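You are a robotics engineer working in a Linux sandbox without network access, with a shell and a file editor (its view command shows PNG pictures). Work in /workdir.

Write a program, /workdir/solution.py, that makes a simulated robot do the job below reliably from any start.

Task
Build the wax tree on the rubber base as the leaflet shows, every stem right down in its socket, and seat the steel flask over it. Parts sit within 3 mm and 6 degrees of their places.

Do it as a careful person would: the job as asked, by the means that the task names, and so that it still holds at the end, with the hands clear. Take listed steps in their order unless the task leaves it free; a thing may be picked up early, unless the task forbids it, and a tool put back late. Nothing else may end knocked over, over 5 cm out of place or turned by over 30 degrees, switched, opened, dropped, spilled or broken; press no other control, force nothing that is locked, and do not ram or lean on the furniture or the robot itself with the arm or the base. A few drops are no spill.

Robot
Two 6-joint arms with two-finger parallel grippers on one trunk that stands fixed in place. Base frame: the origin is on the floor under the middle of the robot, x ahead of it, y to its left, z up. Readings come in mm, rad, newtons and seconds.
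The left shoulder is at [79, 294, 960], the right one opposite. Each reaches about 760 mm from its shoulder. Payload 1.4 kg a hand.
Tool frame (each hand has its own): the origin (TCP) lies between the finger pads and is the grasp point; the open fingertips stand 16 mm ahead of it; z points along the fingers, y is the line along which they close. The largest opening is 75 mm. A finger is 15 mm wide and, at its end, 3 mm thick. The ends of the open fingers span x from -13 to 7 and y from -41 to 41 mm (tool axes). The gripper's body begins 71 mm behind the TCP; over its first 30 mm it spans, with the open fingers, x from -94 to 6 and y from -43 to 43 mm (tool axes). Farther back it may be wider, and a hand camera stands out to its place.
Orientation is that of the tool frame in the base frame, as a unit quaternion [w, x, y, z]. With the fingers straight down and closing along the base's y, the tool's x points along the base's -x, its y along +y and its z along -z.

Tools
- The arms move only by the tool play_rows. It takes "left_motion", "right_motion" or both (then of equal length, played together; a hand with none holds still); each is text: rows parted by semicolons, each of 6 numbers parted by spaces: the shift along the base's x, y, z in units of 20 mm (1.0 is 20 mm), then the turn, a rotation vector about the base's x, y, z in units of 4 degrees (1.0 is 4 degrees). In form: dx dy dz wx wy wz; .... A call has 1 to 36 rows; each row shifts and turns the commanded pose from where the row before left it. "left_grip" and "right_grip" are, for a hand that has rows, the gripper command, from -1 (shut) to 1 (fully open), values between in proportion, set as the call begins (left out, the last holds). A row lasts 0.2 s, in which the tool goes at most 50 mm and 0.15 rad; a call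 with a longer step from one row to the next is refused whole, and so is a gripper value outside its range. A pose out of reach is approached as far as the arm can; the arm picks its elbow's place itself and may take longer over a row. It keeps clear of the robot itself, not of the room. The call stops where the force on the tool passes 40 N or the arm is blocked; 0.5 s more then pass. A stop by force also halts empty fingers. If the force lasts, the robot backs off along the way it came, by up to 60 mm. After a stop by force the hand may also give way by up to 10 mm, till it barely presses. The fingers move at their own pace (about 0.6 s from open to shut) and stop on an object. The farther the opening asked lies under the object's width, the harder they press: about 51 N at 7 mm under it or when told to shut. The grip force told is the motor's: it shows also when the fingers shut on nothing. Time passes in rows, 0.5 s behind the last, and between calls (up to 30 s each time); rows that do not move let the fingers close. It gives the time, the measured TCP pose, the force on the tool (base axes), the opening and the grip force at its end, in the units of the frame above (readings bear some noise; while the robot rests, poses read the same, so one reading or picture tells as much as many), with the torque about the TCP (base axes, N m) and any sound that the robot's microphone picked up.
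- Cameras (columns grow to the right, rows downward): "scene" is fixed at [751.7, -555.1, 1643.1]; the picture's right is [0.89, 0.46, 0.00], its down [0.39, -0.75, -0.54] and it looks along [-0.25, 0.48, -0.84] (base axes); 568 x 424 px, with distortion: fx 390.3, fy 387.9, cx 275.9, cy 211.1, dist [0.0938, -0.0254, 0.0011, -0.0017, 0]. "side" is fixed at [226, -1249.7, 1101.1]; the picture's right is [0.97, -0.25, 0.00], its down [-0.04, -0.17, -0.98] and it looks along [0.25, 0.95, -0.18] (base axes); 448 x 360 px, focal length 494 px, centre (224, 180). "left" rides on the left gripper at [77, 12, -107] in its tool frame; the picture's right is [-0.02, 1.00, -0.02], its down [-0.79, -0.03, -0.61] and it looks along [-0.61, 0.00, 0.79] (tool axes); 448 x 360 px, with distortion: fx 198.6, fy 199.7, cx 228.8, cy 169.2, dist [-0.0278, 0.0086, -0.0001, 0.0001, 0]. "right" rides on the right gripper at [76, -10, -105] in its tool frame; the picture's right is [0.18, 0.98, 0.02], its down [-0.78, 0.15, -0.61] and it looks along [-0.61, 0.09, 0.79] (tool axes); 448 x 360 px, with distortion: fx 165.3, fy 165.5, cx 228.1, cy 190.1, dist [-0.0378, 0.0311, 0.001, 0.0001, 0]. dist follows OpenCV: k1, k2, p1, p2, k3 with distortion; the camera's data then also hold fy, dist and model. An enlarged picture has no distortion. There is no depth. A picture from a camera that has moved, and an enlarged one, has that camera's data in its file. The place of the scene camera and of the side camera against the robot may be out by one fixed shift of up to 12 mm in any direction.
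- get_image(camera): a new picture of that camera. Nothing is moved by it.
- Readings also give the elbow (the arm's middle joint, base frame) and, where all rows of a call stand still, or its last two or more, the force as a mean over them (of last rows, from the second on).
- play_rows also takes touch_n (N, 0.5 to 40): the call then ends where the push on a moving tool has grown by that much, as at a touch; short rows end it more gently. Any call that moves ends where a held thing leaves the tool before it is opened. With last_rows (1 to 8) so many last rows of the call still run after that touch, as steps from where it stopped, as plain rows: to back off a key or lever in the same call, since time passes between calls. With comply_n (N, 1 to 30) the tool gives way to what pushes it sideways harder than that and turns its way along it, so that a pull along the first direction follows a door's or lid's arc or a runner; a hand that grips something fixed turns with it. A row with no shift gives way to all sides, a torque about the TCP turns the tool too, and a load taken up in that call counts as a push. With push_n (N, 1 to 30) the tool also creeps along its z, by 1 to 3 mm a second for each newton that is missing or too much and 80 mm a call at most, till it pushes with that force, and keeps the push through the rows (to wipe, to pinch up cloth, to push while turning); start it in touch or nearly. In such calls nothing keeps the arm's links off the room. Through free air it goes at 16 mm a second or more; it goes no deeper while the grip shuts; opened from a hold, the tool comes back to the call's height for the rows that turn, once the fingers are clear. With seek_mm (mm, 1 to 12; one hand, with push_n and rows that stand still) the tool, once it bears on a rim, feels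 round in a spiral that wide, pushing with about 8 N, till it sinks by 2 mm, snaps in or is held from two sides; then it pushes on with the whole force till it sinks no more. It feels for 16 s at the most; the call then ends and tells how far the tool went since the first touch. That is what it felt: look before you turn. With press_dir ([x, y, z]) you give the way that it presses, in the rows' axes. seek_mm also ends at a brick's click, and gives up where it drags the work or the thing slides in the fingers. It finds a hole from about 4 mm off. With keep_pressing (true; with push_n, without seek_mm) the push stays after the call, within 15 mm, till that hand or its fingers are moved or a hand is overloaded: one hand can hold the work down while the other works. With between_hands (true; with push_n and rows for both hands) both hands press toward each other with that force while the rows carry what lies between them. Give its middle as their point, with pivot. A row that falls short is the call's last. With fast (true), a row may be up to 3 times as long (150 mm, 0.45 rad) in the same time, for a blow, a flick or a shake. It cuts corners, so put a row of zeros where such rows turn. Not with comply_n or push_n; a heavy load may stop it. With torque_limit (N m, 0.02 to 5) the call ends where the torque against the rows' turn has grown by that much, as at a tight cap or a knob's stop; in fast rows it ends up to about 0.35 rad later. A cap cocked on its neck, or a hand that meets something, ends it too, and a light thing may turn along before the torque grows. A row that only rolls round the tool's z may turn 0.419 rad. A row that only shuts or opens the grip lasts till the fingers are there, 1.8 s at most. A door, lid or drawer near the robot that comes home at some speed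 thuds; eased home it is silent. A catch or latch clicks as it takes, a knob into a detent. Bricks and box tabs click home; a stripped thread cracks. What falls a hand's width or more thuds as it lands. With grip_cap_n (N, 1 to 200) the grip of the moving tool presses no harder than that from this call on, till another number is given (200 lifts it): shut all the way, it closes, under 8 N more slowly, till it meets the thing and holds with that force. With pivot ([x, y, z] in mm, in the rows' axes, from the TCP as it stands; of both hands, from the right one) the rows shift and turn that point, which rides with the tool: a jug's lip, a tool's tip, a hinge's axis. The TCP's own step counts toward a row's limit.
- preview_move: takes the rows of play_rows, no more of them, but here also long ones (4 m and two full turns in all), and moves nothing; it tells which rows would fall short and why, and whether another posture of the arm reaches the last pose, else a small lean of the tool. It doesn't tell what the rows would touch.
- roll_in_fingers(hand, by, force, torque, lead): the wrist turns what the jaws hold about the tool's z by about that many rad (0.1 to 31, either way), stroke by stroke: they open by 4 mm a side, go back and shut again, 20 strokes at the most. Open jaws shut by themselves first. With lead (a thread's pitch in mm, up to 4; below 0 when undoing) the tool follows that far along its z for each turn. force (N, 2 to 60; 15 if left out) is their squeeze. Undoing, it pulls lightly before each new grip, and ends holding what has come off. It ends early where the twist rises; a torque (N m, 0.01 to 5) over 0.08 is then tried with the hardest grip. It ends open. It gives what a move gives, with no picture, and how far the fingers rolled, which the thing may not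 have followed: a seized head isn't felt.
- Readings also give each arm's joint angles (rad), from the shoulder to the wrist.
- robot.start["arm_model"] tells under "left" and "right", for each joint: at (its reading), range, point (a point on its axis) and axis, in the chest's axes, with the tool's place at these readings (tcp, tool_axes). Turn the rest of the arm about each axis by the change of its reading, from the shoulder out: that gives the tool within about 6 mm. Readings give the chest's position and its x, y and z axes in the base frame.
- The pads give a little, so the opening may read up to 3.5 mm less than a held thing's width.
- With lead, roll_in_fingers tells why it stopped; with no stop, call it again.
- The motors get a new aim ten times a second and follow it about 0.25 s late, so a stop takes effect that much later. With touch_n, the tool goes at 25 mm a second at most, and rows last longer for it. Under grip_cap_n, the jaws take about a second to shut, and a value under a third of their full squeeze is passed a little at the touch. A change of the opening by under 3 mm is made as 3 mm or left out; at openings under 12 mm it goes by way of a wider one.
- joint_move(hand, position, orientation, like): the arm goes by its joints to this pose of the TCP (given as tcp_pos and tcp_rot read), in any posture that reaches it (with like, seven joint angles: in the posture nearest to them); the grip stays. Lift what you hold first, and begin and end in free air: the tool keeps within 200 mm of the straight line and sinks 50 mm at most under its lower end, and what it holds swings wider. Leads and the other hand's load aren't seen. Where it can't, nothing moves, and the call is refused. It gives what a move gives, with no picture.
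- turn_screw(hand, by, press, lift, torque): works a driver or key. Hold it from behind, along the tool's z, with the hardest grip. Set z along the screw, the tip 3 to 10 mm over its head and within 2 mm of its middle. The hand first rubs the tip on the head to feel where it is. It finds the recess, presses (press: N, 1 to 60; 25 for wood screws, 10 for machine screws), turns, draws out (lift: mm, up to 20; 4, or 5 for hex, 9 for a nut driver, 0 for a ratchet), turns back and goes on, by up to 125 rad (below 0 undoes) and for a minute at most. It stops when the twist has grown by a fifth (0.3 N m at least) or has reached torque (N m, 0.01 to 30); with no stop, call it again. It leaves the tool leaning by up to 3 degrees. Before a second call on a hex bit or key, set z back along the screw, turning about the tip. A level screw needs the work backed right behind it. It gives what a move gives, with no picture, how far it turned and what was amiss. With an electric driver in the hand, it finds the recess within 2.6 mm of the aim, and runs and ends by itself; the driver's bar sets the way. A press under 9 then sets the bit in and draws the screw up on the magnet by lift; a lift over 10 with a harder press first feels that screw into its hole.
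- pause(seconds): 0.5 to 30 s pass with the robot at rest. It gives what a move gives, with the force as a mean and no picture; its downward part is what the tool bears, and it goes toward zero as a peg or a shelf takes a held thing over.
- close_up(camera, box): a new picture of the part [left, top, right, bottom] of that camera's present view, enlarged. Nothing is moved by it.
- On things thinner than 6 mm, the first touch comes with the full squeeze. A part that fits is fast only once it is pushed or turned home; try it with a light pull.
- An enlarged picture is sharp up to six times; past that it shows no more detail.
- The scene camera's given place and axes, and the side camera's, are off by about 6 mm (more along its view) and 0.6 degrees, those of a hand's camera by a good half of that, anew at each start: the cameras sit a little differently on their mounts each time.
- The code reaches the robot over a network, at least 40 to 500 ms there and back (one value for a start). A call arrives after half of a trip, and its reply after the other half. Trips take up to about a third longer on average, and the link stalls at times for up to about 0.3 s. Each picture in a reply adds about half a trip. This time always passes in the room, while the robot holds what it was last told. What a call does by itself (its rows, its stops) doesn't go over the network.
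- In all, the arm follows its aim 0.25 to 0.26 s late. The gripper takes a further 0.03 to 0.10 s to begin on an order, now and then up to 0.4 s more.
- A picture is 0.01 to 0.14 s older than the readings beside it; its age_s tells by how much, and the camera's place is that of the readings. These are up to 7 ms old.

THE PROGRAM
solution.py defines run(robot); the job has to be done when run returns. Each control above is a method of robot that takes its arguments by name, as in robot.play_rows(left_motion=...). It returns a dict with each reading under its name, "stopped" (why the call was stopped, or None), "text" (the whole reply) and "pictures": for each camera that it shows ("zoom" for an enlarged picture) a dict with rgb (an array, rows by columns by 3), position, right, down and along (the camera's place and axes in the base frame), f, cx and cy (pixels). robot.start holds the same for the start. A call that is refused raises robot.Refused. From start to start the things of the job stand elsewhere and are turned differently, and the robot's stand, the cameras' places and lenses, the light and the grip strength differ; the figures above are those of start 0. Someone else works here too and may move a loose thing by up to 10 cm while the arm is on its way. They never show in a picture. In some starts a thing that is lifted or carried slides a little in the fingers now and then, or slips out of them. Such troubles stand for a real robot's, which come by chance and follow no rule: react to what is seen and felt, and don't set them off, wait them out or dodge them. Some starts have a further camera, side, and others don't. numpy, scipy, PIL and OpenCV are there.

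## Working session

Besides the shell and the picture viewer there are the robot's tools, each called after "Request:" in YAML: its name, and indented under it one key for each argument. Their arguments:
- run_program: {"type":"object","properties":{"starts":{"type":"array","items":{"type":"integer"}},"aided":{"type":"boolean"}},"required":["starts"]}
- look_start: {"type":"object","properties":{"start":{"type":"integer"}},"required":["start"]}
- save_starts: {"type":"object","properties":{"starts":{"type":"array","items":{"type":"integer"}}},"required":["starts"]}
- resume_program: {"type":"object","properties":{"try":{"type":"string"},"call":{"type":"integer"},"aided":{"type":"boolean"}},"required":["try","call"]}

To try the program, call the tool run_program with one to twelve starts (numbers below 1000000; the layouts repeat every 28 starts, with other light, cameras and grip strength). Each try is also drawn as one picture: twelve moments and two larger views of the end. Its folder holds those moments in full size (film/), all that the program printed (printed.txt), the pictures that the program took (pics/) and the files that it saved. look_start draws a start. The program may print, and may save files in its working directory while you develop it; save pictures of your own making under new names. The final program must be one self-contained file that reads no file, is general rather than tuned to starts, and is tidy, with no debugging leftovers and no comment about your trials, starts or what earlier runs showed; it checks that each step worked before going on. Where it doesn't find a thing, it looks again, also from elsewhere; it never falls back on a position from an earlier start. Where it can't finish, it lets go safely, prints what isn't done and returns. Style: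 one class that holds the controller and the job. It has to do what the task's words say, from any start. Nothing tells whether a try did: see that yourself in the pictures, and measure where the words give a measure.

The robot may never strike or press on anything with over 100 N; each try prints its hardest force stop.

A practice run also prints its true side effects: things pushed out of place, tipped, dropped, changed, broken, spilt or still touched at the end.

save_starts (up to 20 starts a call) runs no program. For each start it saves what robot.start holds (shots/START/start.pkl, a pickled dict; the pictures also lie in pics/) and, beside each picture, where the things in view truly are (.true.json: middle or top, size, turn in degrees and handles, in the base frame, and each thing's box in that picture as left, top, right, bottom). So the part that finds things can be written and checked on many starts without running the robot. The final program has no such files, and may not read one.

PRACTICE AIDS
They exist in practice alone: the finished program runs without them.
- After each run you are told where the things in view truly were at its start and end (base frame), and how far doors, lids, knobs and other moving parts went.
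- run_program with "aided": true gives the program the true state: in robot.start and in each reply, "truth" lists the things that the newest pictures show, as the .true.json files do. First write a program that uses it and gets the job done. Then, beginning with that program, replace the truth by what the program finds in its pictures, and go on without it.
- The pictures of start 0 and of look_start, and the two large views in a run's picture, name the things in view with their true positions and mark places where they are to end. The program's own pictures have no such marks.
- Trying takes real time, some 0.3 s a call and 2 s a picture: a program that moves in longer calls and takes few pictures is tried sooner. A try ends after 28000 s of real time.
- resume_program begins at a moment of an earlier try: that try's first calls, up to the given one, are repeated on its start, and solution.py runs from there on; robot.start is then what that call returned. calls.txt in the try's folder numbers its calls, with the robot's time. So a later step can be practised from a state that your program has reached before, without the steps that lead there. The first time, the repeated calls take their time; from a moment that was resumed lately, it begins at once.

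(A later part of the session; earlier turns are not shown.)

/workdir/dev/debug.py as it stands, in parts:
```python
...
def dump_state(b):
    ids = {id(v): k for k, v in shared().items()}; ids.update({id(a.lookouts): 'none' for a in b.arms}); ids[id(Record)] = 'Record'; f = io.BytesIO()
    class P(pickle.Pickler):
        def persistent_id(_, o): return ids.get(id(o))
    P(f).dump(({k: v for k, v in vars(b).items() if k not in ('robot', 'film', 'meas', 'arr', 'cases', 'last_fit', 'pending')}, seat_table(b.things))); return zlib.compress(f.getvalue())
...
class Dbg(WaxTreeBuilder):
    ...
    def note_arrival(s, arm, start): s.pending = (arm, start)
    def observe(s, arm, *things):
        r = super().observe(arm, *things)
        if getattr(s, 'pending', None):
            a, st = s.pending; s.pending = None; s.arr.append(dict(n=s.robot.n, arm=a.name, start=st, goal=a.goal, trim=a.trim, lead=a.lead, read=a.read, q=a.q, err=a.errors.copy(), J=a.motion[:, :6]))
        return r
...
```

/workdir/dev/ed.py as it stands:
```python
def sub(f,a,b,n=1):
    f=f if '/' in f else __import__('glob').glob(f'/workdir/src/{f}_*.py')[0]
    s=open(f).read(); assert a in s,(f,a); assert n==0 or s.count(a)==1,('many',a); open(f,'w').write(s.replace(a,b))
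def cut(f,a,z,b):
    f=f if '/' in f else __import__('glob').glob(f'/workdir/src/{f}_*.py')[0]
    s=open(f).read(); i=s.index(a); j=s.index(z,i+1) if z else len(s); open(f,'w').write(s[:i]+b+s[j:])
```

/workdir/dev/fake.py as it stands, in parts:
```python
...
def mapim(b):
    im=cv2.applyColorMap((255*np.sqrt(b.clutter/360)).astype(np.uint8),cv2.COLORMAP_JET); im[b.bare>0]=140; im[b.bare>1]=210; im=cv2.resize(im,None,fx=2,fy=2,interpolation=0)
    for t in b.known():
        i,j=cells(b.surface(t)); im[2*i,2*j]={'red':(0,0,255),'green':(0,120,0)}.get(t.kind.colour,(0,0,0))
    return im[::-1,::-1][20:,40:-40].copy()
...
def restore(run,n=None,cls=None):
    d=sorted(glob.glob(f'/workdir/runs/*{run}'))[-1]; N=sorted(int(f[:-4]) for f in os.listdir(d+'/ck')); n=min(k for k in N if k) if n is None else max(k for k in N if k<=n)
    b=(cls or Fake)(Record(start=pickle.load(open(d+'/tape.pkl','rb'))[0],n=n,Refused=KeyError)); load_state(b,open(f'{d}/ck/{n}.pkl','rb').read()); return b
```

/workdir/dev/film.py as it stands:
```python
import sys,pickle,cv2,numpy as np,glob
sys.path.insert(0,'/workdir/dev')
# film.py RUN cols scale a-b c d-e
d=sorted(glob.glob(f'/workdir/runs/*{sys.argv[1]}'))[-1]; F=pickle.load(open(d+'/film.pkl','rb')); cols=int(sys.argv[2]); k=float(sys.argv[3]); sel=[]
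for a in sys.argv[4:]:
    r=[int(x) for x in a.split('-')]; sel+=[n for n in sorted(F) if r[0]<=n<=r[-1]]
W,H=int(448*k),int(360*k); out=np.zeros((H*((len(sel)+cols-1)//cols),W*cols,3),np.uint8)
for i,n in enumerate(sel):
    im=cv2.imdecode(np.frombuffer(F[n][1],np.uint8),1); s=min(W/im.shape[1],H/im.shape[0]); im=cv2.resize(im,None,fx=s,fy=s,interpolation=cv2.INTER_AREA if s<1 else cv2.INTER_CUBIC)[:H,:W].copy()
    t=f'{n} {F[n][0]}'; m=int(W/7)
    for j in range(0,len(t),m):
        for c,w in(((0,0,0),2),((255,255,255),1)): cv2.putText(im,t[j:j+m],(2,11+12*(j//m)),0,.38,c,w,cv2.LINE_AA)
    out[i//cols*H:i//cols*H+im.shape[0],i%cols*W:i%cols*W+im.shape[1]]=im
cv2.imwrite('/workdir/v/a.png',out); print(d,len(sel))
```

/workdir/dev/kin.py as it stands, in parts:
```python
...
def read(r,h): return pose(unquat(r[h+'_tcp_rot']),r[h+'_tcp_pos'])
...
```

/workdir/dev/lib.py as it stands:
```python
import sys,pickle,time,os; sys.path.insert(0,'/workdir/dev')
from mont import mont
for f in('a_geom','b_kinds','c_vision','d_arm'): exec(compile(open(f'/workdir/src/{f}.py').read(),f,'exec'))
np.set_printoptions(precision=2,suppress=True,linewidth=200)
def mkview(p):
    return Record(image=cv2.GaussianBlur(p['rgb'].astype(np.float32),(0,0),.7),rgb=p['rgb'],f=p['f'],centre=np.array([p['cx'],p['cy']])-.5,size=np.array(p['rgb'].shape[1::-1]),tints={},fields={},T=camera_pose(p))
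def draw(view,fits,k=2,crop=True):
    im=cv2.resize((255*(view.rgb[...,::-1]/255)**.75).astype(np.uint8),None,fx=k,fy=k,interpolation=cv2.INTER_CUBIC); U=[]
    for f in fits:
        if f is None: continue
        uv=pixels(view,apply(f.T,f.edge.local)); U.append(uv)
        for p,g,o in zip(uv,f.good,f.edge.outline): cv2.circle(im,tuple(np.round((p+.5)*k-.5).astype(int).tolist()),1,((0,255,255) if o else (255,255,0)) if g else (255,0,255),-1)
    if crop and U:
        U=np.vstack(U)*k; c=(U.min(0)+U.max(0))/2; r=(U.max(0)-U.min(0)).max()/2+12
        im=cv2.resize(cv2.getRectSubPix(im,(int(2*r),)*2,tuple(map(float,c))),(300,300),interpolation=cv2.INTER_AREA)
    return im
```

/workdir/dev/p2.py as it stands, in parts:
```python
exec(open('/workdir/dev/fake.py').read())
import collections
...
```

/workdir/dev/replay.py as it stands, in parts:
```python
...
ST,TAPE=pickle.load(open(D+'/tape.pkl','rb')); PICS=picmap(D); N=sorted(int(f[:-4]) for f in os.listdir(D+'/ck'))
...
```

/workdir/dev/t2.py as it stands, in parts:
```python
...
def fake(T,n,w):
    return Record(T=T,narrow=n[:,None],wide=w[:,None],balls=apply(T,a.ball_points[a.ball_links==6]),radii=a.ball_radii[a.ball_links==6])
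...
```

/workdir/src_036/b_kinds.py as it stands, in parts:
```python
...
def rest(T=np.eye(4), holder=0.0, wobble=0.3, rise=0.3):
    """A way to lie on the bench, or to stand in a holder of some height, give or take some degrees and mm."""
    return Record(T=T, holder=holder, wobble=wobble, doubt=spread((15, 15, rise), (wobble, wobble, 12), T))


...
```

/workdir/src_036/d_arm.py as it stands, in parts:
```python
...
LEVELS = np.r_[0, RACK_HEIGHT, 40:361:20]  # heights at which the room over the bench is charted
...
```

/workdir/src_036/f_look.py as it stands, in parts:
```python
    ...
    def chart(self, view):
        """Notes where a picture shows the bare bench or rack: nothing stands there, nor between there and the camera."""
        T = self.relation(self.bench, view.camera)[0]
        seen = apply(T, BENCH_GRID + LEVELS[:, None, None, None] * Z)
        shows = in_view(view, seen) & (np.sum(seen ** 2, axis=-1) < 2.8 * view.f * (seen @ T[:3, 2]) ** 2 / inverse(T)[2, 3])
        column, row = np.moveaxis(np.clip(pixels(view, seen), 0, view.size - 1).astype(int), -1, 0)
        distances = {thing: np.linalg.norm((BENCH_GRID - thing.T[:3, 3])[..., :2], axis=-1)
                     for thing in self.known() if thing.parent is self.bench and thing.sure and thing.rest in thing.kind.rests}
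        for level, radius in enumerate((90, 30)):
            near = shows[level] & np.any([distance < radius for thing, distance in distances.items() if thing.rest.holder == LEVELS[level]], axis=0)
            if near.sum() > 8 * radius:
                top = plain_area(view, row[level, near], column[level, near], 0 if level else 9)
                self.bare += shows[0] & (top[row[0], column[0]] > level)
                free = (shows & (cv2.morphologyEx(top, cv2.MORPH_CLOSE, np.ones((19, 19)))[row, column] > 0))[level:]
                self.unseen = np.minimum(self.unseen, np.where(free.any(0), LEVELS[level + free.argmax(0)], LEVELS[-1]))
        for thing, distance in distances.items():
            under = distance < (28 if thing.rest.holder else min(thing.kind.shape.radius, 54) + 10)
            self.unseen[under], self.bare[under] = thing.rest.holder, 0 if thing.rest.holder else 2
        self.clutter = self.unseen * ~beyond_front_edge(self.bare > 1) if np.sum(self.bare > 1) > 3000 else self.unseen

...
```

Request:
run_program:
  starts: [44,45,47,49,50,51,53,55,74,48,57,58]

```text
start 44: the program ran to its end; ended at 191 s after 132 calls; force stops 0; side effects: none; picture: runs/036_start44/film.png
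truly, at the start (base frame, mm): rubber sprue base middle [471.0, 42.0, 741.0], turned 23.0 degrees; square wax sprue middle [570.0, -167.0, 798.0], turned 103.0 degrees; wax sprue hub middle [554.0, -69.0, 747.0], turned -113.0 degrees; signet ring pattern middle [664.0, 279.0, 734.0], turned -61.0 degrees; signet ring pattern middle [418.0, 377.0, 734.0], turned 91.0 degrees; signet ring pattern middle [355.0, 271.0, 734.0], turned -42.0 degrees; signet ring pattern middle [381.0, 169.0, 734.0], turned -75.0 degrees; wax sprue hub middle [312.0, 59.0, 747.0], turned 99.0 degrees; wide band pattern middle [593.0, 262.0, 755.0], turned -81.0 degrees; wide band pattern middle [528.0, 241.0, 755.0], turned -165.0 degrees; wide band pattern middle [543.0, 140.0, 755.0], turned -98.0 degrees; wide band pattern middle [560.0, 181.0, 755.0], turned -55.0 degrees; wax sprue hub middle [466.0, -133.0, 747.0], turned 107.0 degrees; solitaire pattern middle [495.0, 159.0, 755.0], turned -137.0 degrees; solitaire pattern middle [512.0, 200.0, 755.0], turned -175.0 degrees; solitaire pattern middle [545.0, 282.0, 755.0], turned -38.0 degrees
truly, at the end (base frame, mm): rubber sprue base middle [471.0, 42.0, 741.0], turned 23.0 degrees; square wax sprue middle [570.0, -167.0, 798.0], turned 103.0 degrees; wax sprue hub middle [554.0, -69.0, 747.0], turned -113.0 degrees; signet ring pattern middle [664.0, 279.0, 734.0], turned -61.0 degrees; signet ring pattern middle [418.0, 377.0, 734.0], turned 91.0 degrees; signet ring pattern middle [355.0, 271.0, 734.0], turned -42.0 degrees; signet ring pattern middle [381.0, 169.0, 734.0], turned -75.0 degrees; wax sprue hub middle [312.0, 59.0, 747.0], turned 99.0 degrees; wide band pattern middle [593.0, 262.0, 755.0], turned -81.0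 degrees; wide band pattern middle [528.0, 241.0, 755.0], turned -165.0 degrees; wide band pattern middle [543.0, 140.0, 755.0], turned -98.0 degrees; wide band pattern middle [560.0, 181.0, 755.0], turned -55.0 degrees; wax sprue hub middle [466.0, -133.0, 747.0], turned 107.0 degrees; solitaire pattern middle [495.0, 159.0, 755.0], turned -137.0 degrees; solitaire pattern middle [512.0, 200.0, 755.0], turned -175.0 degrees; solitaire pattern middle [545.0, 282.0, 755.0], turned -38.0 degrees
Not done (no headway). Not in place: flask, sprue, hub, hub, hub, signet ring, wide band, solitaire, signet ring, wide band, solitaire, signet ring, wide band, solitaire, signet ring, wide band, solitaire.
TypeError: Dbg.observe() got an unexpected keyword argument 'strict'
seated 0 calls 132 time 241 wait 150

start 45: the program ran to its end; ended at 143 s after 126 calls; force stops 0; side effects: none; picture: runs/036_start45/film.png
truly, at the start (base frame, mm): rubber sprue base middle [544.0, -108.0, 748.0], turned -101.0 degrees; square wax sprue middle [477.0, -247.0, 806.0], turned 146.0 degrees; wax sprue hub middle [460.0, -376.0, 754.0], turned 57.0 degrees; signet ring pattern middle [615.0, 78.0, 741.0], turned 62.0 degrees; signet ring pattern middle [443.0, -113.0, 741.0], turned 22.0 degrees; signet ring pattern middle [672.0, 255.0, 741.0], turned 139.0 degrees; signet ring pattern middle [547.0, -3.0, 741.0], turned -70.0 degrees; wax sprue hub middle [376.0, -210.0, 754.0], turned 114.0 degrees; wide band pattern middle [470.0, 160.0, 762.0], turned -31.0 degrees; wide band pattern middle [522.0, 204.0, 762.0], turned -71.0 degrees; wide band pattern middle [470.0, 116.0, 762.0], turned 121.0 degrees; wide band pattern middle [522.0, 160.0, 762.0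], turned -1.0 degrees; wax sprue hub middle [371.0, -81.0, 754.0], turned 139.0 degrees; solitaire pattern middle [470.0, 204.0, 763.0], turned 96.0 degrees; solitaire pattern middle [470.0, 72.0, 763.0], turned 106.0 degrees; solitaire pattern middle [522.0, 116.0, 763.0], turned 16.0 degrees
truly, at the end (base frame, mm): rubber sprue base middle [544.0, -108.0, 748.0], turned -101.0 degrees; square wax sprue middle [477.0, -247.0, 806.0], turned 146.0 degrees; wax sprue hub middle [460.0, -376.0, 754.0], turned 57.0 degrees; signet ring pattern middle [615.0, 78.0, 741.0], turned 62.0 degrees; signet ring pattern middle [443.0, -113.0, 741.0], turned 22.0 degrees; signet ring pattern middle [672.0, 255.0, 741.0], turned 139.0 degrees; signet ring pattern middle [547.0, -3.0, 741.0], turned -70.0 degrees; wax sprue hub middle [376.0, -210.0, 754.0], turned 114.0 degrees; wide band pattern middle [470.0, 160.0, 762.0], turned -31.0 degrees; wide band pattern middle [522.0, 204.0, 762.0], turned -71.0 degrees; wide band pattern middle [470.0, 116.0, 762.0], turned 121.0 degrees; wide band pattern middle [522.0, 160.0, 762.0], turned -1.0 degrees; wax sprue hub middle [371.0, -81.0, 754.0], turned 139.0 degrees; solitaire pattern middle [470.0, 204.0, 763.0], turned 96.0 degrees; solitaire pattern middle [470.0, 72.0, 763.0], turned 106.0 degrees; solitaire pattern middle [522.0, 116.0, 763.0], turned 16.0 degrees
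Not done (no headway). Not in place: flask, sprue, hub, hub, hub, signet ring, wide band, solitaire, signet ring, wide band, solitaire, signet ring, wide band, solitaire, signet ring, wide band, solitaire.
TypeError: Dbg.observe() got an unexpected keyword argument 'strict'
seated 0 calls 126 time 209 wait 123

start 47: the program ran to its end; ended at 197 s after 141 calls; force stops 0; side effects: none; picture: runs/036_start47/film.png
truly, at the start (base frame, mm): rubber sprue base middle [511.0, 6.0, 761.0], turned 19.0 degrees; square wax sprue middle [710.0, -184.0, 818.0], turned -158.0 degrees; wax sprue hub middle [477.0, -124.0, 767.0], turned -7.0 degrees; signet ring pattern middle [750.0, 68.0, 753.0], turned 58.0 degrees; signet ring pattern middle [669.0, 76.0, 753.0], turned 146.0 degrees; signet ring pattern middle [695.0, 231.0, 753.0], turned 125.0 degrees; signet ring pattern middle [365.0, -133.0, 753.0], turned -100.0 degrees; wax sprue hub middle [467.0, -325.0, 767.0], turned 57.0 degrees; wide band pattern middle [549.0, 262.0, 774.0], turned -67.0 degrees; wide band pattern middle [568.0, 161.0, 774.0], turned 69.0 degrees; wide band pattern middle [520.0, 179.0, 774.0], turned 34.0 degrees; wide band pattern middle [583.0, 203.0, 774.0], turned -157.0 degrees; wax sprue hub middle [630.0, -235.0, 767.0], turned 92.0 degrees; solitaire pattern middle [598.0, 244.0, 775.0], turned 25.0 degrees; solitaire pattern middle [553.0, 120.0, 775.0], turned 142.0 degrees; solitaire pattern middle [504.0, 138.0, 775.0], turned 18.0 degrees
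truly, at the end (base frame, mm): rubber sprue base middle [511.0, 6.0, 761.0], turned 19.0 degrees; square wax sprue middle [710.0, -184.0, 818.0], turned -158.0 degrees; wax sprue hub middle [477.0, -124.0, 767.0], turned -7.0 degrees; signet ring pattern middle [750.0, 68.0, 753.0], turned 58.0 degrees; signet ring pattern middle [669.0, 76.0, 753.0], turned 146.0 degrees; signet ring pattern middle [695.0, 231.0, 753.0], turned 125.0 degrees; signet ring pattern middle [365.0, -133.0, 753.0], turned -100.0 degrees; wax sprue hub middle [467.0, -325.0, 767.0], turned 57.0 degrees; wide band pattern middle [549.0, 262.0, 774.0], turned -67.0 degrees; wide band pattern middle [568.0, 161.0, 774.0], turned 69.0 degrees; wide band pattern middle [520.0, 179.0, 774.0], turned 34.0 degrees; wide band pattern middle [583.0, 203.0, 774.0], turned -157.0 degrees; wax sprue hub middle [630.0, -235.0, 767.0], turned 92.0 degrees; solitaire pattern middle [598.0, 244.0, 775.0], turned 25.0 degrees; solitaire pattern middle [553.0, 120.0, 775.0], turned 142.0 degrees; solitaire pattern middle [504.0, 138.0, 775.0], turned 18.0 degrees
Not done (no headway). Not in place: flask, sprue, hub, hub, hub, signet ring, wide band, solitaire, signet ring, wide band, solitaire, signet ring, wide band, solitaire, signet ring, wide band, solitaire.
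TypeError: Dbg.observe() got an unexpected keyword argument 'strict'
seated 0 calls 141 time 242 wait 154

start 49: the program ran to its end; ended at 145 s after 115 calls; force stops 0; side effects: none; picture: runs/036_start49/film.png
truly, at the start (base frame, mm): rubber sprue base middle [473.0, 59.0, 743.0], turned -34.0 degrees; square wax sprue middle [476.0, -87.0, 801.0], turned -115.0 degrees; wax sprue hub middle [478.0, 256.0, 749.0], turned 155.0 degrees; signet ring pattern middle [425.0, 201.0, 736.0], turned -84.0 degrees; signet ring pattern middle [515.0, 478.0, 736.0], turned 11.0 degrees; signet ring pattern middle [269.0, 104.0, 736.0], turned 148.0 degrees; signet ring pattern middle [479.0, 307.0, 736.0], turned 100.0 degrees; wax sprue hub middle [302.0, -194.0, 749.0], turned 109.0 degrees; wide band pattern middle [308.0, 361.0, 757.0], turned -177.0 degrees; wide band pattern middle [372.0, 337.0, 757.0], turned 104.0 degrees; wide band pattern middle [357.0, 379.0, 757.0], turned -85.0 degrees; wide band pattern middle [338.0, 278.0, 757.0], turned 155.0 degrees; wax sprue hub middle [351.0, -116.0, 749.0], turned -131.0 degrees; solitaire pattern middle [354.0, 237.0, 758.0], turned -9.0 degrees; solitaire pattern middle [323.0, 319.0, 758.0], turned -126.0 degrees; solitaire pattern middle [387.0, 296.0, 758.0], turned 6.0 degrees
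truly, at the end (base frame, mm): rubber sprue base middle [473.0, 59.0, 743.0], turned -34.0 degrees; square wax sprue middle [476.0, -87.0, 801.0], turned -115.0 degrees; wax sprue hub middle [478.0, 256.0, 749.0], turned 155.0 degrees; signet ring pattern middle [425.0, 201.0, 736.0], turned -84.0 degrees; signet ring pattern middle [515.0, 478.0, 736.0], turned 11.0 degrees; signet ring pattern middle [269.0, 104.0, 736.0], turned 148.0 degrees; signet ring pattern middle [479.0, 307.0, 736.0], turned 100.0 degrees; wax sprue hub middle [302.0, -194.0, 749.0], turned 109.0 degrees; wide band pattern middle [308.0, 361.0, 757.0], turned -177.0 degrees; wide band pattern middle [372.0, 337.0, 757.0], turned 104.0 degrees; wide band pattern middle [357.0, 379.0, 757.0], turned -85.0 degrees; wide band pattern middle [338.0, 278.0, 757.0], turned 155.0 degrees; wax sprue hub middle [351.0, -116.0, 749.0], turned -131.0 degrees; solitaire pattern middle [354.0, 237.0, 758.0], turned -9.0 degrees; solitaire pattern middle [323.0, 319.0, 758.0], turned -126.0 degrees; solitaire pattern middle [387.0, 296.0, 758.0], turned 6.0 degrees
Not done (no headway). Not in place: flask, sprue, hub, hub, hub, signet ring, wide band, solitaire, signet ring, wide band, solitaire, signet ring, wide band, solitaire, signet ring, wide band, solitaire.
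TypeError: Dbg.observe() got an unexpected keyword argument 'strict'
seated 0 calls 115 time 230 wait 119

start 50: the program ran to its end; ended at 134 s after 125 calls; force stops 0; side effects: none; picture: runs/036_start50/film.png
truly, at the start (base frame, mm): rubber sprue base middle [537.0, 75.0, 744.0], turned -84.0 degrees; square wax sprue middle [596.0, -150.0, 801.0], turned 101.0 degrees; wax sprue hub middle [456.0, -279.0, 750.0], turned -75.0 degrees; signet ring pattern middle [397.0, -81.0, 736.0], turned 43.0 degrees; signet ring pattern middle [442.0, 28.0, 736.0], turned -52.0 degrees; signet ring pattern middle [358.0, 368.0, 736.0], turned -27.0 degrees; signet ring pattern middle [377.0, 81.0, 736.0], turned 10.0 degrees; wax sprue hub middle [489.0, -126.0, 750.0], turned 82.0 degrees; wide band pattern middle [499.0, 313.0, 757.0], turned 128.0 degrees; wide band pattern middle [506.0, 270.0, 757.0], turned 14.0 degrees; wide band pattern middle [573.0, 192.0, 757.0], turned -129.0 degrees; wide band pattern middle [522.0, 183.0, 757.0], turned 91.0 degrees; wax sprue hub middle [430.0, -164.0, 750.0], turned -41.0 degrees; solitaire pattern middle [550.0, 322.0, 758.0], turned 114.0 degrees; solitaire pattern middle [557.0, 279.0, 758.0], turned -44.0 degrees; solitaire pattern middle [565.0, 235.0, 758.0], turned -108.0 degrees
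truly, at the end (base frame, mm): rubber sprue base middle [537.0, 75.0, 744.0], turned -84.0 degrees; square wax sprue middle [596.0, -150.0, 801.0], turned 101.0 degrees; wax sprue hub middle [456.0, -279.0, 750.0], turned -75.0 degrees; signet ring pattern middle [397.0, -81.0, 736.0], turned 43.0 degrees; signet ring pattern middle [442.0, 28.0, 736.0], turned -52.0 degrees; signet ring pattern middle [358.0, 368.0, 736.0], turned -27.0 degrees; signet ring pattern middle [377.0, 81.0, 736.0], turned 10.0 degrees; wax sprue hub middle [489.0, -126.0, 750.0], turned 82.0 degrees; wide band pattern middle [499.0, 313.0, 757.0], turned 128.0 degrees; wide band pattern middle [506.0, 270.0, 757.0], turned 14.0 degrees; wide band pattern middle [573.0, 192.0, 757.0], turned -129.0 degrees; wide band pattern middle [522.0, 183.0, 757.0], turned 91.0 degrees; wax sprue hub middle [430.0, -164.0, 750.0], turned -41.0 degrees; solitaire pattern middle [550.0, 322.0, 758.0], turned 114.0 degrees; solitaire pattern middle [557.0, 279.0, 758.0], turned -44.0 degrees; solitaire pattern middle [565.0, 235.0, 758.0], turned -108.0 degrees
Not done (no headway). Not in place: flask, sprue, hub, hub, hub, signet ring, wide band, solitaire, signet ring, wide band, solitaire, signet ring, wide band, solitaire, signet ring, wide band, solitaire.
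TypeError: Dbg.observe() got an unexpected keyword argument 'strict'
seated 0 calls 125 time 182 wait 115

start 51: the program ran to its end; ended at 135 s after 120 calls; force stops 0; side effects: none; picture: runs/036_start51/film.png
truly, at the start (base frame, mm): rubber sprue base middle [426.0, -1.0, 749.0], turned 150.0 degrees; square wax sprue middle [467.0, -95.0, 806.0], turned 3.0 degrees; wax sprue hub middle [433.0, -342.0, 755.0], turned -168.0 degrees; signet ring pattern middle [294.0, 45.0, 742.0], turned 13.0 degrees; signet ring pattern middle [600.0, 168.0, 742.0], turned 15.0 degrees; signet ring pattern middle [589.0, 101.0, 742.0], turned 75.0 degrees; signet ring pattern middle [407.0, 419.0, 742.0], turned 47.0 degrees; wax sprue hub middle [407.0, -198.0, 755.0], turned 60.0 degrees; wide band pattern middle [486.0, 343.0, 763.0], turned -112.0 degrees; wide band pattern middle [539.0, 212.0, 763.0], turned -31.0 degrees; wide band pattern middle [487.0, 255.0, 763.0], turned -129.0 degrees; wide band pattern middle [487.0, 211.0, 763.0], turned 38.0 degrees; wax sprue hub middle [559.0, -2.0, 755.0], turned -142.0 degrees; solitaire pattern middle [538.0, 344.0, 763.0], turned 41.0 degrees; solitaire pattern middle [538.0, 300.0, 763.0], turned -99.0 degrees; solitaire pattern middle [539.0, 256.0, 763.0], turned -110.0 degrees
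truly, at the end (base frame, mm): rubber sprue base middle [426.0, -1.0, 749.0], turned 150.0 degrees; square wax sprue middle [467.0, -95.0, 806.0], turned 3.0 degrees; wax sprue hub middle [433.0, -342.0, 755.0], turned -168.0 degrees; signet ring pattern middle [294.0, 45.0, 742.0], turned 13.0 degrees; signet ring pattern middle [600.0, 168.0, 742.0], turned 15.0 degrees; signet ring pattern middle [589.0, 101.0, 742.0], turned 75.0 degrees; signet ring pattern middle [407.0, 419.0, 742.0], turned 47.0 degrees; wax sprue hub middle [407.0, -198.0, 755.0], turned 60.0 degrees; wide band pattern middle [486.0, 343.0, 763.0], turned -112.0 degrees; wide band pattern middle [539.0, 212.0, 763.0], turned -31.0 degrees; wide band pattern middle [487.0, 255.0, 763.0], turned -129.0 degrees; wide band pattern middle [487.0, 211.0, 763.0], turned 38.0 degrees; wax sprue hub middle [559.0, -2.0, 755.0], turned -142.0 degrees; solitaire pattern middle [538.0, 344.0, 763.0], turned 41.0 degrees; solitaire pattern middle [538.0, 300.0, 763.0], turned -99.0 degrees; solitaire pattern middle [539.0, 256.0, 763.0], turned -110.0 degrees
Not done (no headway). Not in place: flask, sprue, hub, hub, hub, signet ring, wide band, solitaire, signet ring, wide band, solitaire, signet ring, wide band, solitaire, signet ring, wide band, solitaire.
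TypeError: Dbg.observe() got an unexpected keyword argument 'strict'
seated 0 calls 120 time 201 wait 114

start 53: the program ran to its end; ended at 128 s after 111 calls; force stops 0; side effects: none; picture: runs/036_start53/film.png
truly, at the start (base frame, mm): rubber sprue base middle [355.0, -221.0, 745.0], turned -30.0 degrees; square wax sprue middle [408.0, -343.0, 803.0], turned 123.0 degrees; wax sprue hub middle [498.0, -280.0, 751.0], turned -58.0 degrees; signet ring pattern middle [345.0, 199.0, 738.0], turned 90.0 degrees; signet ring pattern middle [489.0, -104.0, 738.0], turned -41.0 degrees; signet ring pattern middle [657.0, 42.0, 738.0], turned -63.0 degrees; signet ring pattern middle [501.0, -164.0, 738.0], turned -116.0 degrees; wax sprue hub middle [337.0, -44.0, 751.0], turned -2.0 degrees; wide band pattern middle [525.0, 41.0, 759.0], turned 113.0 degrees; wide band pattern middle [473.0, 43.0, 759.0], turned 157.0 degrees; wide band pattern middle [472.0, -1.0, 759.0], turned 136.0 degrees; wide band pattern middle [522.0, -47.0, 759.0], turned 79.0 degrees; wax sprue hub middle [265.0, -257.0, 751.0], turned 111.0 degrees; solitaire pattern middle [527.0, 85.0, 759.0], turned -145.0 degrees; solitaire pattern middle [524.0, -3.0, 759.0], turned 103.0 degrees; solitaire pattern middle [475.0, 87.0, 759.0], turned -104.0 degrees
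truly, at the end (base frame, mm): rubber sprue base middle [355.0, -221.0, 745.0], turned -30.0 degrees; square wax sprue middle [408.0, -343.0, 803.0], turned 123.0 degrees; wax sprue hub middle [498.0, -280.0, 751.0], turned -58.0 degrees; signet ring pattern middle [345.0, 199.0, 738.0], turned 90.0 degrees; signet ring pattern middle [489.0, -104.0, 738.0], turned -41.0 degrees; signet ring pattern middle [657.0, 42.0, 738.0], turned -63.0 degrees; signet ring pattern middle [501.0, -164.0, 738.0], turned -116.0 degrees; wax sprue hub middle [337.0, -44.0, 751.0], turned -2.0 degrees; wide band pattern middle [525.0, 41.0, 759.0], turned 113.0 degrees; wide band pattern middle [473.0, 43.0, 759.0], turned 157.0 degrees; wide band pattern middle [472.0, -1.0, 759.0], turned 136.0 degrees; wide band pattern middle [522.0, -47.0, 759.0], turned 79.0 degrees; wax sprue hub middle [265.0, -257.0, 751.0], turned 111.0 degrees; solitaire pattern middle [527.0, 85.0, 759.0], turned -145.0 degrees; solitaire pattern middle [524.0, -3.0, 759.0], turned 103.0 degrees; solitaire pattern middle [475.0, 87.0, 759.0], turned -104.0 degrees
Not done (no headway). Not in place: flask, sprue, hub, hub, hub, signet ring, wide band, solitaire, signet ring, wide band, solitaire, signet ring, wide band, solitaire, signet ring, wide band, solitaire.
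TypeError: Dbg.observe() got an unexpected keyword argument 'strict'
seated 0 calls 111 time 205 wait 107

start 55: the program ran to its end; ended at 142 s after 119 calls; force stops 0; side effects: none; picture: runs/036_start55/film.png
truly, at the start (base frame, mm): rubber sprue base middle [472.0, -73.0, 741.0], turned -81.0 degrees; square wax sprue middle [526.0, -273.0, 799.0], turned 75.0 degrees; wax sprue hub middle [366.0, -151.0, 747.0], turned -56.0 degrees; signet ring pattern middle [346.0, 201.0, 734.0], turned 47.0 degrees; signet ring pattern middle [622.0, 238.0, 734.0], turned -1.0 degrees; signet ring pattern middle [481.0, 247.0, 734.0], turned -156.0 degrees; signet ring pattern middle [351.0, -60.0, 734.0], turned -154.0 degrees; wax sprue hub middle [368.0, -361.0, 747.0], turned 39.0 degrees; wide band pattern middle [505.0, 178.0, 755.0], turned 134.0 degrees; wide band pattern middle [477.0, 79.0, 755.0], turned 152.0 degrees; wide band pattern middle [539.0, 50.0, 755.0], turned 124.0 degrees; wide band pattern middle [527.0, 93.0, 755.0], turned -43.0 degrees; wax sprue hub middle [473.0, -165.0, 747.0], turned 10.0 degrees; solitaire pattern middle [455.0, 164.0, 755.0], turned 76.0 degrees; solitaire pattern middle [516.0, 135.0, 755.0], turned -13.0 degrees; solitaire pattern middle [488.0, 37.0, 755.0], turned 21.0 degrees
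truly, at the end (base frame, mm): rubber sprue base middle [472.0, -73.0, 741.0], turned -81.0 degrees; square wax sprue middle [526.0, -273.0, 799.0], turned 75.0 degrees; wax sprue hub middle [366.0, -151.0, 747.0], turned -56.0 degrees; signet ring pattern middle [346.0, 201.0, 734.0], turned 47.0 degrees; signet ring pattern middle [622.0, 238.0, 734.0], turned -1.0 degrees; signet ring pattern middle [481.0, 247.0, 734.0], turned -156.0 degrees; signet ring pattern middle [351.0, -60.0, 734.0], turned -154.0 degrees; wax sprue hub middle [368.0, -361.0, 747.0], turned 39.0 degrees; wide band pattern middle [505.0, 178.0, 755.0], turned 134.0 degrees; wide band pattern middle [477.0, 79.0, 755.0], turned 152.0 degrees; wide band pattern middle [539.0, 50.0, 755.0], turned 124.0 degrees; wide band pattern middle [527.0, 93.0, 755.0], turned -43.0 degrees; wax sprue hub middle [473.0, -165.0, 747.0], turned 10.0 degrees; solitaire pattern middle [455.0, 164.0, 755.0], turned 76.0 degrees; solitaire pattern middle [516.0, 135.0, 755.0], turned -13.0 degrees; solitaire pattern middle [488.0, 37.0, 755.0], turned 21.0 degrees
Not done (no headway). Not in place: flask, sprue, hub, hub, hub, signet ring, wide band, solitaire, signet ring, wide band, solitaire, signet ring, wide band, solitaire, signet ring, wide band, solitaire.
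TypeError: Dbg.observe() got an unexpected keyword argument 'strict'
seated 0 calls 119 time 218 wait 115

start 74: the program ran to its end; ended at 186 s after 159 calls; force stops 0; side effects: none; picture: runs/036_start74/film.png
truly, at the start (base frame, mm): rubber sprue base middle [499.0, -87.0, 751.0], turned 155.0 degrees; square wax sprue middle [614.0, -119.0, 809.0], turned 118.0 degrees; wax sprue hub middle [390.0, -207.0, 757.0], turned 123.0 degrees; signet ring pattern middle [564.0, 246.0, 744.0], turned 151.0 degrees; signet ring pattern middle [690.0, 43.0, 744.0], turned 145.0 degrees; signet ring pattern middle [514.0, -185.0, 744.0], turned -24.0 degrees; signet ring pattern middle [633.0, -18.0, 744.0], turned 139.0 degrees; wax sprue hub middle [644.0, -221.0, 757.0], turned -16.0 degrees; wide band pattern middle [541.0, 161.0, 765.0], turned -99.0 degrees; wide band pattern middle [522.0, 121.0, 765.0], turned -81.0 degrees; wide band pattern middle [504.0, 81.0, 765.0], turned -18.0 degrees; wide band pattern middle [457.0, 103.0, 765.0], turned 161.0 degrees; wax sprue hub middle [508.0, -282.0, 757.0], turned 167.0 degrees; solitaire pattern middle [559.0, 201.0, 765.0], turned 50.0 degrees; solitaire pattern middle [511.0, 223.0, 765.0], turned 177.0 degrees; solitaire pattern middle [493.0, 183.0, 765.0], turned -99.0 degrees
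truly, at the end (base frame, mm): rubber sprue base middle [499.0, -87.0, 751.0], turned 155.0 degrees; square wax sprue middle [614.0, -119.0, 809.0], turned 118.0 degrees; wax sprue hub middle [390.0, -207.0, 757.0], turned 123.0 degrees; signet ring pattern middle [564.0, 246.0, 744.0], turned 151.0 degrees; signet ring pattern middle [690.0, 43.0, 744.0], turned 145.0 degrees; signet ring pattern middle [514.0, -185.0, 744.0], turned -24.0 degrees; signet ring pattern middle [633.0, -18.0, 744.0], turned 139.0 degrees; wax sprue hub middle [644.0, -221.0, 757.0], turned -16.0 degrees; wide band pattern middle [541.0, 161.0, 765.0], turned -99.0 degrees; wide band pattern middle [522.0, 121.0, 765.0], turned -81.0 degrees; wide band pattern middle [504.0, 81.0, 765.0], turned -18.0 degrees; wide band pattern middle [457.0, 103.0, 765.0], turned 161.0 degrees; wax sprue hub middle [508.0, -282.0, 757.0], turned 167.0 degrees; solitaire pattern middle [559.0, 201.0, 765.0], turned 50.0 degrees; solitaire pattern middle [511.0, 223.0, 765.0], turned 177.0 degrees; solitaire pattern middle [493.0, 183.0, 765.0], turned -99.0 degrees
Not done (no headway). Not in place: flask, sprue, hub, hub, hub, signet ring, wide band, solitaire, signet ring, wide band, solitaire, signet ring, wide band, solitaire, signet ring, wide band, solitaire.
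TypeError: Dbg.observe() got an unexpected keyword argument 'strict'
seated 0 calls 159 time 250 wait 159

start 48: the program ran to its end; ended at 245 s after 185 calls; force stops 0; side effects: none; picture: runs/036_start48/film.png
truly, at the start (base frame, mm): rubber sprue base middle [406.0, 52.0, 743.0], turned 137.0 degrees; square wax sprue middle [597.0, -95.0, 800.0], turned -81.0 degrees; wax sprue hub middle [441.0, -133.0, 749.0], turned -78.0 degrees; signet ring pattern middle [248.0, 332.0, 735.0], turned -115.0 degrees; signet ring pattern middle [314.0, -67.0, 735.0], turned 92.0 degrees; signet ring pattern middle [586.0, 186.0, 735.0], turned -49.0 degrees; signet ring pattern middle [519.0, -123.0, 735.0], turned 104.0 degrees; wax sprue hub middle [461.0, -51.0, 749.0], turned -49.0 degrees; wide band pattern middle [380.0, 276.0, 756.0], turned -1.0 degrees; wide band pattern middle [431.0, 284.0, 756.0], turned 145.0 degrees; wide band pattern middle [425.0, 327.0, 756.0], turned 16.0 degrees; wide band pattern middle [393.0, 189.0, 756.0], turned 164.0 degrees; wax sprue hub middle [370.0, -170.0, 749.0], turned -174.0 degrees; solitaire pattern middle [386.0, 233.0, 757.0], turned 79.0 degrees; solitaire pattern middle [374.0, 320.0, 757.0], turned -92.0 degrees; solitaire pattern middle [438.0, 240.0, 757.0], turned -1.0 degrees
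truly, at the end (base frame, mm): rubber sprue base middle [406.0, 52.0, 743.0], turned 137.0 degrees; square wax sprue middle [597.0, -95.0, 800.0], turned -81.0 degrees; wax sprue hub middle [441.0, -133.0, 749.0], turned -78.0 degrees; signet ring pattern middle [248.0, 332.0, 735.0], turned -115.0 degrees; signet ring pattern middle [314.0, -67.0, 735.0], turned 92.0 degrees; signet ring pattern middle [586.0, 186.0, 735.0], turned -49.0 degrees; signet ring pattern middle [519.0, -123.0, 735.0], turned 104.0 degrees; wax sprue hub middle [461.0, -51.0, 749.0], turned -49.0 degrees; wide band pattern middle [380.0, 276.0, 756.0], turned -1.0 degrees; wide band pattern middle [431.0, 284.0, 756.0], turned 145.0 degrees; wide band pattern middle [425.0, 327.0, 756.0], turned 16.0 degrees; wide band pattern middle [393.0, 189.0, 756.0], turned 164.0 degrees; wax sprue hub middle [370.0, -170.0, 749.0], turned -174.0 degrees; solitaire pattern middle [386.0, 233.0, 757.0], turned 79.0 degrees; solitaire pattern middle [374.0, 320.0, 757.0], turned -92.0 degrees; solitaire pattern middle [438.0, 240.0, 757.0], turned -1.0 degrees
Not done (no headway). Not in place: flask, sprue, hub, hub, hub, signet ring, wide band, solitaire, signet ring, wide band, solitaire, signet ring, wide band, solitaire, signet ring, wide band, solitaire.
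TypeError: Dbg.observe() got an unexpected keyword argument 'strict'
seated 0 calls 185 time 286 wait 197

start 57: the program ran to its end; ended at 138 s after 108 calls; force stops 0; side effects: none; picture: runs/036_start57/film.png
truly, at the start (base frame, mm): rubber sprue base middle [558.0, 45.0, 759.0], turned 135.0 degrees; square wax sprue middle [712.0, 74.0, 816.0], turned 175.0 degrees; wax sprue hub middle [558.0, -167.0, 765.0], turned -124.0 degrees; signet ring pattern middle [388.0, 120.0, 751.0], turned 12.0 degrees; signet ring pattern middle [459.0, -62.0, 751.0], turned -156.0 degrees; signet ring pattern middle [327.0, 158.0, 751.0], turned -42.0 degrees; signet ring pattern middle [317.0, 63.0, 751.0], turned -46.0 degrees; wax sprue hub middle [616.0, 199.0, 765.0], turned 77.0 degrees; wide band pattern middle [458.0, 279.0, 772.0], turned 20.0 degrees; wide band pattern middle [411.0, 256.0, 772.0], turned 51.0 degrees; wide band pattern middle [430.0, 217.0, 772.0], turned -147.0 degrees; wide band pattern middle [420.0, 358.0, 772.0], turned 139.0 degrees; wax sprue hub middle [604.0, -100.0, 765.0], turned 50.0 degrees; solitaire pattern middle [392.0, 296.0, 773.0], turned -40.0 degrees; solitaire pattern middle [439.0, 318.0, 773.0], turned 69.0 degrees; solitaire pattern middle [373.0, 336.0, 773.0], turned 163.0 degrees
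truly, at the end (base frame, mm): rubber sprue base middle [558.0, 45.0, 759.0], turned 135.0 degrees; square wax sprue middle [712.0, 74.0, 816.0], turned 175.0 degrees; wax sprue hub middle [558.0, -167.0, 765.0], turned -124.0 degrees; signet ring pattern middle [388.0, 120.0, 751.0], turned 12.0 degrees; signet ring pattern middle [459.0, -62.0, 751.0], turned -156.0 degrees; signet ring pattern middle [327.0, 158.0, 751.0], turned -42.0 degrees; signet ring pattern middle [317.0, 63.0, 751.0], turned -46.0 degrees; wax sprue hub middle [616.0, 199.0, 765.0], turned 77.0 degrees; wide band pattern middle [458.0, 279.0, 772.0], turned 20.0 degrees; wide band pattern middle [411.0, 256.0, 772.0], turned 51.0 degrees; wide band pattern middle [430.0, 217.0, 772.0], turned -147.0 degrees; wide band pattern middle [420.0, 358.0, 772.0], turned 139.0 degrees; wax sprue hub middle [604.0, -100.0, 765.0], turned 50.0 degrees; solitaire pattern middle [392.0, 296.0, 773.0], turned -40.0 degrees; solitaire pattern middle [439.0, 318.0, 773.0], turned 69.0 degrees; solitaire pattern middle [373.0, 336.0, 773.0], turned 163.0 degrees
Not done (no headway). Not in place: flask, sprue, hub, hub, hub, signet ring, wide band, solitaire, signet ring, wide band, solitaire, signet ring, wide band, solitaire, signet ring, wide band, solitaire.
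TypeError: Dbg.observe() got an unexpected keyword argument 'strict'
seated 0 calls 108 time 221 wait 112

start 58: the program ran to its end; ended at 163 s after 111 calls; force stops 0; side effects: none; picture: runs/036_start58/film.png
truly, at the start (base frame, mm): rubber sprue base middle [491.0, -58.0, 741.0], turned 44.0 degrees; square wax sprue middle [620.0, -249.0, 799.0], turned -108.0 degrees; wax sprue hub middle [649.0, 3.0, 747.0], turned -36.0 degrees; signet ring pattern middle [397.0, 306.0, 734.0], turned 160.0 degrees; signet ring pattern middle [590.0, 218.0, 734.0], turned 3.0 degrees; signet ring pattern middle [687.0, 103.0, 734.0], turned 0.0 degrees; signet ring pattern middle [476.0, 301.0, 734.0], turned 61.0 degrees; wax sprue hub middle [507.0, -260.0, 747.0], turned 47.0 degrees; wide band pattern middle [487.0, 152.0, 755.0], turned -27.0 degrees; wide band pattern middle [536.0, 104.0, 755.0], turned -125.0 degrees; wide band pattern middle [484.0, 108.0, 755.0], turned 62.0 degrees; wide band pattern middle [481.0, 64.0, 755.0], turned -96.0 degrees; wax sprue hub middle [493.0, -410.0, 747.0], turned 162.0 degrees; solitaire pattern middle [543.0, 191.0, 756.0], turned -100.0 degrees; solitaire pattern middle [539.0, 148.0, 756.0], turned -82.0 degrees; solitaire pattern middle [491.0, 196.0, 756.0], turned 102.0 degrees
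truly, at the end (base frame, mm): rubber sprue base middle [417.0, -89.0, 741.0], turned 42.0 degrees; square wax sprue middle [620.0, -249.0, 799.0], turned -108.0 degrees; wax sprue hub middle [649.0, 3.0, 747.0], turned -36.0 degrees; signet ring pattern middle [397.0, 306.0, 734.0], turned 160.0 degrees; signet ring pattern middle [590.0, 218.0, 734.0], turned 3.0 degrees; signet ring pattern middle [687.0, 103.0, 734.0], turned 0.0 degrees; signet ring pattern middle [476.0, 301.0, 734.0], turned 61.0 degrees; wax sprue hub middle [507.0, -260.0, 747.0], turned 47.0 degrees; wide band pattern middle [487.0, 152.0, 755.0], turned -27.0 degrees; wide band pattern middle [536.0, 104.0, 755.0], turned -125.0 degrees; wide band pattern middle [484.0, 108.0, 755.0], turned 62.0 degrees; wide band pattern middle [481.0, 64.0, 755.0], turned -96.0 degrees; wax sprue hub middle [493.0, -410.0, 747.0], turned 162.0 degrees; solitaire pattern middle [543.0, 191.0, 756.0], turned -100.0 degrees; solitaire pattern middle [539.0, 148.0, 756.0], turned -82.0 degrees; solitaire pattern middle [491.0, 196.0, 756.0], turned 102.0 degrees
Not done (no headway). Not in place: flask, sprue, hub, hub, hub, signet ring, wide band, solitaire, signet ring, wide band, solitaire, signet ring, wide band, solitaire, signet ring, wide band, solitaire.
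TypeError: Dbg.observe() got an unexpected keyword argument 'strict'
seated 0 calls 111 time 186 wait 125
```

```bash
cd /workdir && export OMP_NUM_THREADS=1 OPENBLAS_NUM_THREADS=1 && sed -i 's/def observe(s, arm, \*things):/def observe(s, arm, *things, **k):/; s/super().observe(arm, \*things)/super().observe(arm, *things, **k)/' dev/debug.py; (python3 dev/replay.py 035_start54 all; grep -c . runs/r035_s54r/log.txt; grep TROUBLE runs/r035_s54r/log.txt | grep -v "off tape" | cut -d' ' -f3- | sort | uniq -c) 2>&1 | tail -12; python3 -m pyflakes solution.py 2>&1 | head; for r in runs/036_*; do echo ${r#runs/036_start} $(grep -h "^missing\|MISTAKE\|TROUBLE\|^site" $r/log.txt | cut -c1-70 | tr '\n' '|'); done
```

```text
/workdir/runs/r035_s54r
1123
      1 no clear way for the left arm
      1 the hub lies otherwise than it seemed
      1 the left hand does not get round the signet ring
      1 the wide band is not where it was
python3.13: No module named pyflakes
44 missing [] unsure ['flask']|site [464. 40.] 38 26 [400. 65.]|
45 missing [] unsure []|site [ 537. -116.] 126 40 [435. -35.]|
47 MISTAKE sprue [ 713. -186. 820.] False|missing [] unsure []|site [514. 5.] 97 27 [415. 40.]|
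48 MISTAKE wide band [ 375. -578. 757.] False|MISTAKE signet ring [247. 333. 736.] False|missing ['signet ring'] unsure []|site [410. 55.] 28 26 [355. 30.]|
49 missing [] unsure []|site [477. 61.] 40 24 [360. 40.]|
50 missing [] unsure []|site [537. 85.] 80 28 [345. 195.]|
51 missing [] unsure []|site [429. 3.] 37 31 [360. -40.]|
53 missing [] unsure []|site [ 346. -216.] 47 38 [320. 95.]|
55 missing [] unsure ['sprue']|site [469. -71.] 52 28 [325. 30.]|
57 missing [] unsure []|site [561. 39.] 115 34 [390. 5.]|
58 missing [] unsure []|site [485. -63.] 83 28 [375. -25.]|
74 missing [] unsure ['signet ring']|site [494. -99.] 76 61 [ 385. -320.]|
```

```bash
cd /workdir && export OMP_NUM_THREADS=1 OPENBLAS_NUM_THREADS=1 && cat > dev/maps.py <<'E'
exec(open('/workdir/dev/fake.py').read())
ims=[]
for d in sorted(glob.glob(f'runs/{sys.argv[1]}_start*')):
    im=cv2.resize(mapim(restore(d[5:]))[30:-40],None,fx=.75,fy=.75,interpolation=cv2.INTER_AREA); cv2.putText(im,d[14:],(5,20),0,.7,(255,255,255),2); ims.append(im)
ims+=[0*ims[0]]*(-len(ims)%3)
cv2.imwrite('v/a.png',np.vstack([np.hstack(ims[i:i+3]) for i in range(0,len(ims),3)]))
E
python3 dev/maps.py 036; grep -B2 "MISTAKE" runs/036_start48/log.txt runs/036_start47/log.txt | cut -c20-130
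```

```text
g.txt-  bearings right 4 5
g.txt-      [65] right wide b - NO 
g.txt:MISTAKE wide band [ 375. -578.  757.] False

g.txt-  bearings scene 4 5
g.txt-      [86] scene signet q0.28 n63 s13/13 m0 NO [ 0.1  0.9  0.6 -0.   0.8 -0. ]
g.txt:MISTAKE signet ring [247. 333. 736.] False

g.txt-  bearings right 4 5
g.txt-      [61] right sprue q0.51 n130 s0/0 m2 NO [-1.1  0.   0.1 -0.1 -0.1 -1.8]
g.txt:MISTAKE sprue [ 713. -186.  820.] False
```

View /workdir/v/a.png

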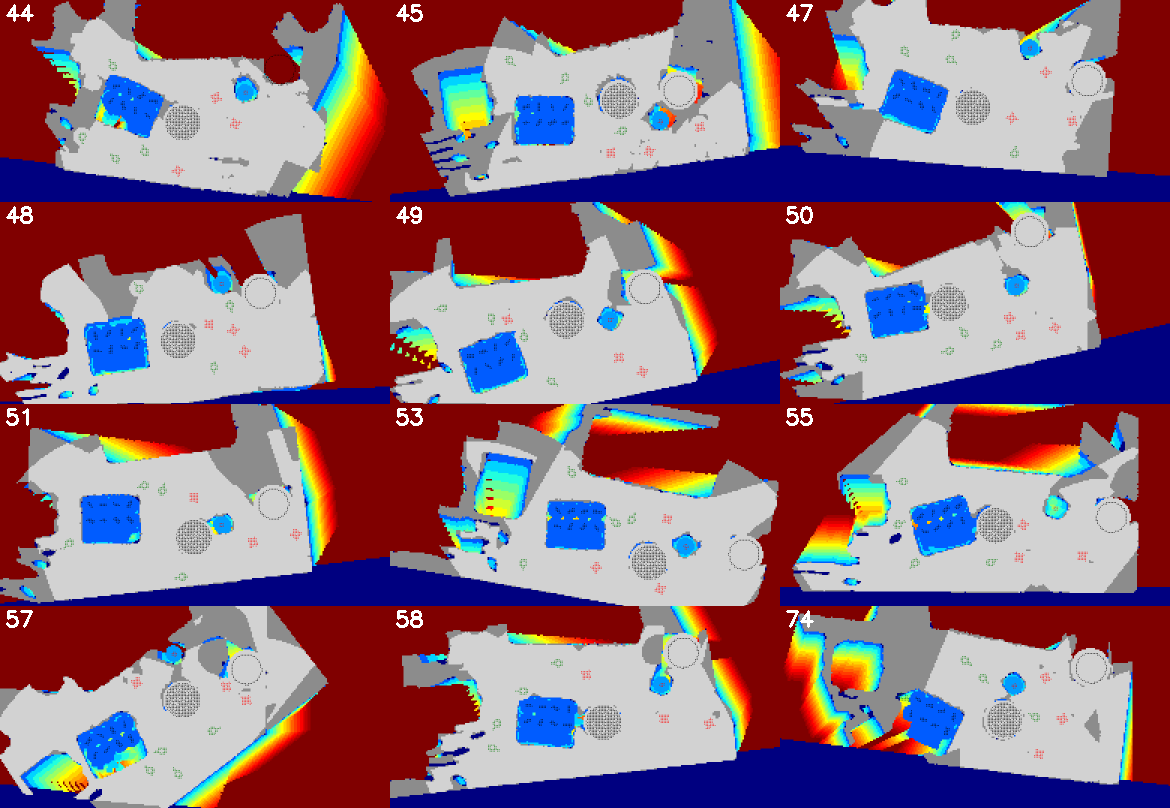

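```bash
cd /workdir && export OMP_NUM_THREADS=1 OPENBLAS_NUM_THREADS=1 && cat > /tmp/e.py <<'E'
exec(open('/workdir/dev/ed.py').read())
sub('f',"""            near = shows[level] & np.any([distance < radius for thing, distance in distances.items() if thing.rest.holder == LEVELS[level]], axis=0)
""","""            near = [distance < radius for thing, distance in distances.items() if thing.rest.holder == LEVELS[level]]
            near = shows[level] & np.any(near if level else near + [self.bare > 0], axis=0)
""")
E
python3 /tmp/e.py; cat >> dev/replay.py <<'E'

os.makedirs('ck',exist_ok=True); vars(b).pop('measure',0); open('ck/1.pkl','wb').write(dump_state(b)); pickle.dump((ST,),open('tape.pkl','wb'))
E
echo 44 45 47 48 49 50 51 53 55 57 58 74 | xargs -n1 -P2 sh -c 'python3 dev/replay.py 036_start$0 0 >/dev/null'; tail -qn1 runs/r036_*/log.txt | tr '\n' '|'; sed -i "s/_start\*/_s*/; s/d\[14:\]/d[-5:]/" dev/maps.py; python3 dev/maps.py r036; python3 dev/film.py 036_start48 1 1 86-86; cp v/a.png v/b.png;  python3 dev/maps.py r036
```

```text
missing [] unsure ['flask']|missing [] unsure []|missing [] unsure []|missing ['signet ring'] unsure []|missing [] unsure []|missing [] unsure []|missing [] unsure []|missing [] unsure []|missing [] unsure ['sprue']|missing [] unsure []|missing [] unsure []|missing [] unsure ['signet ring']|/workdir/runs/036_start48 1
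```

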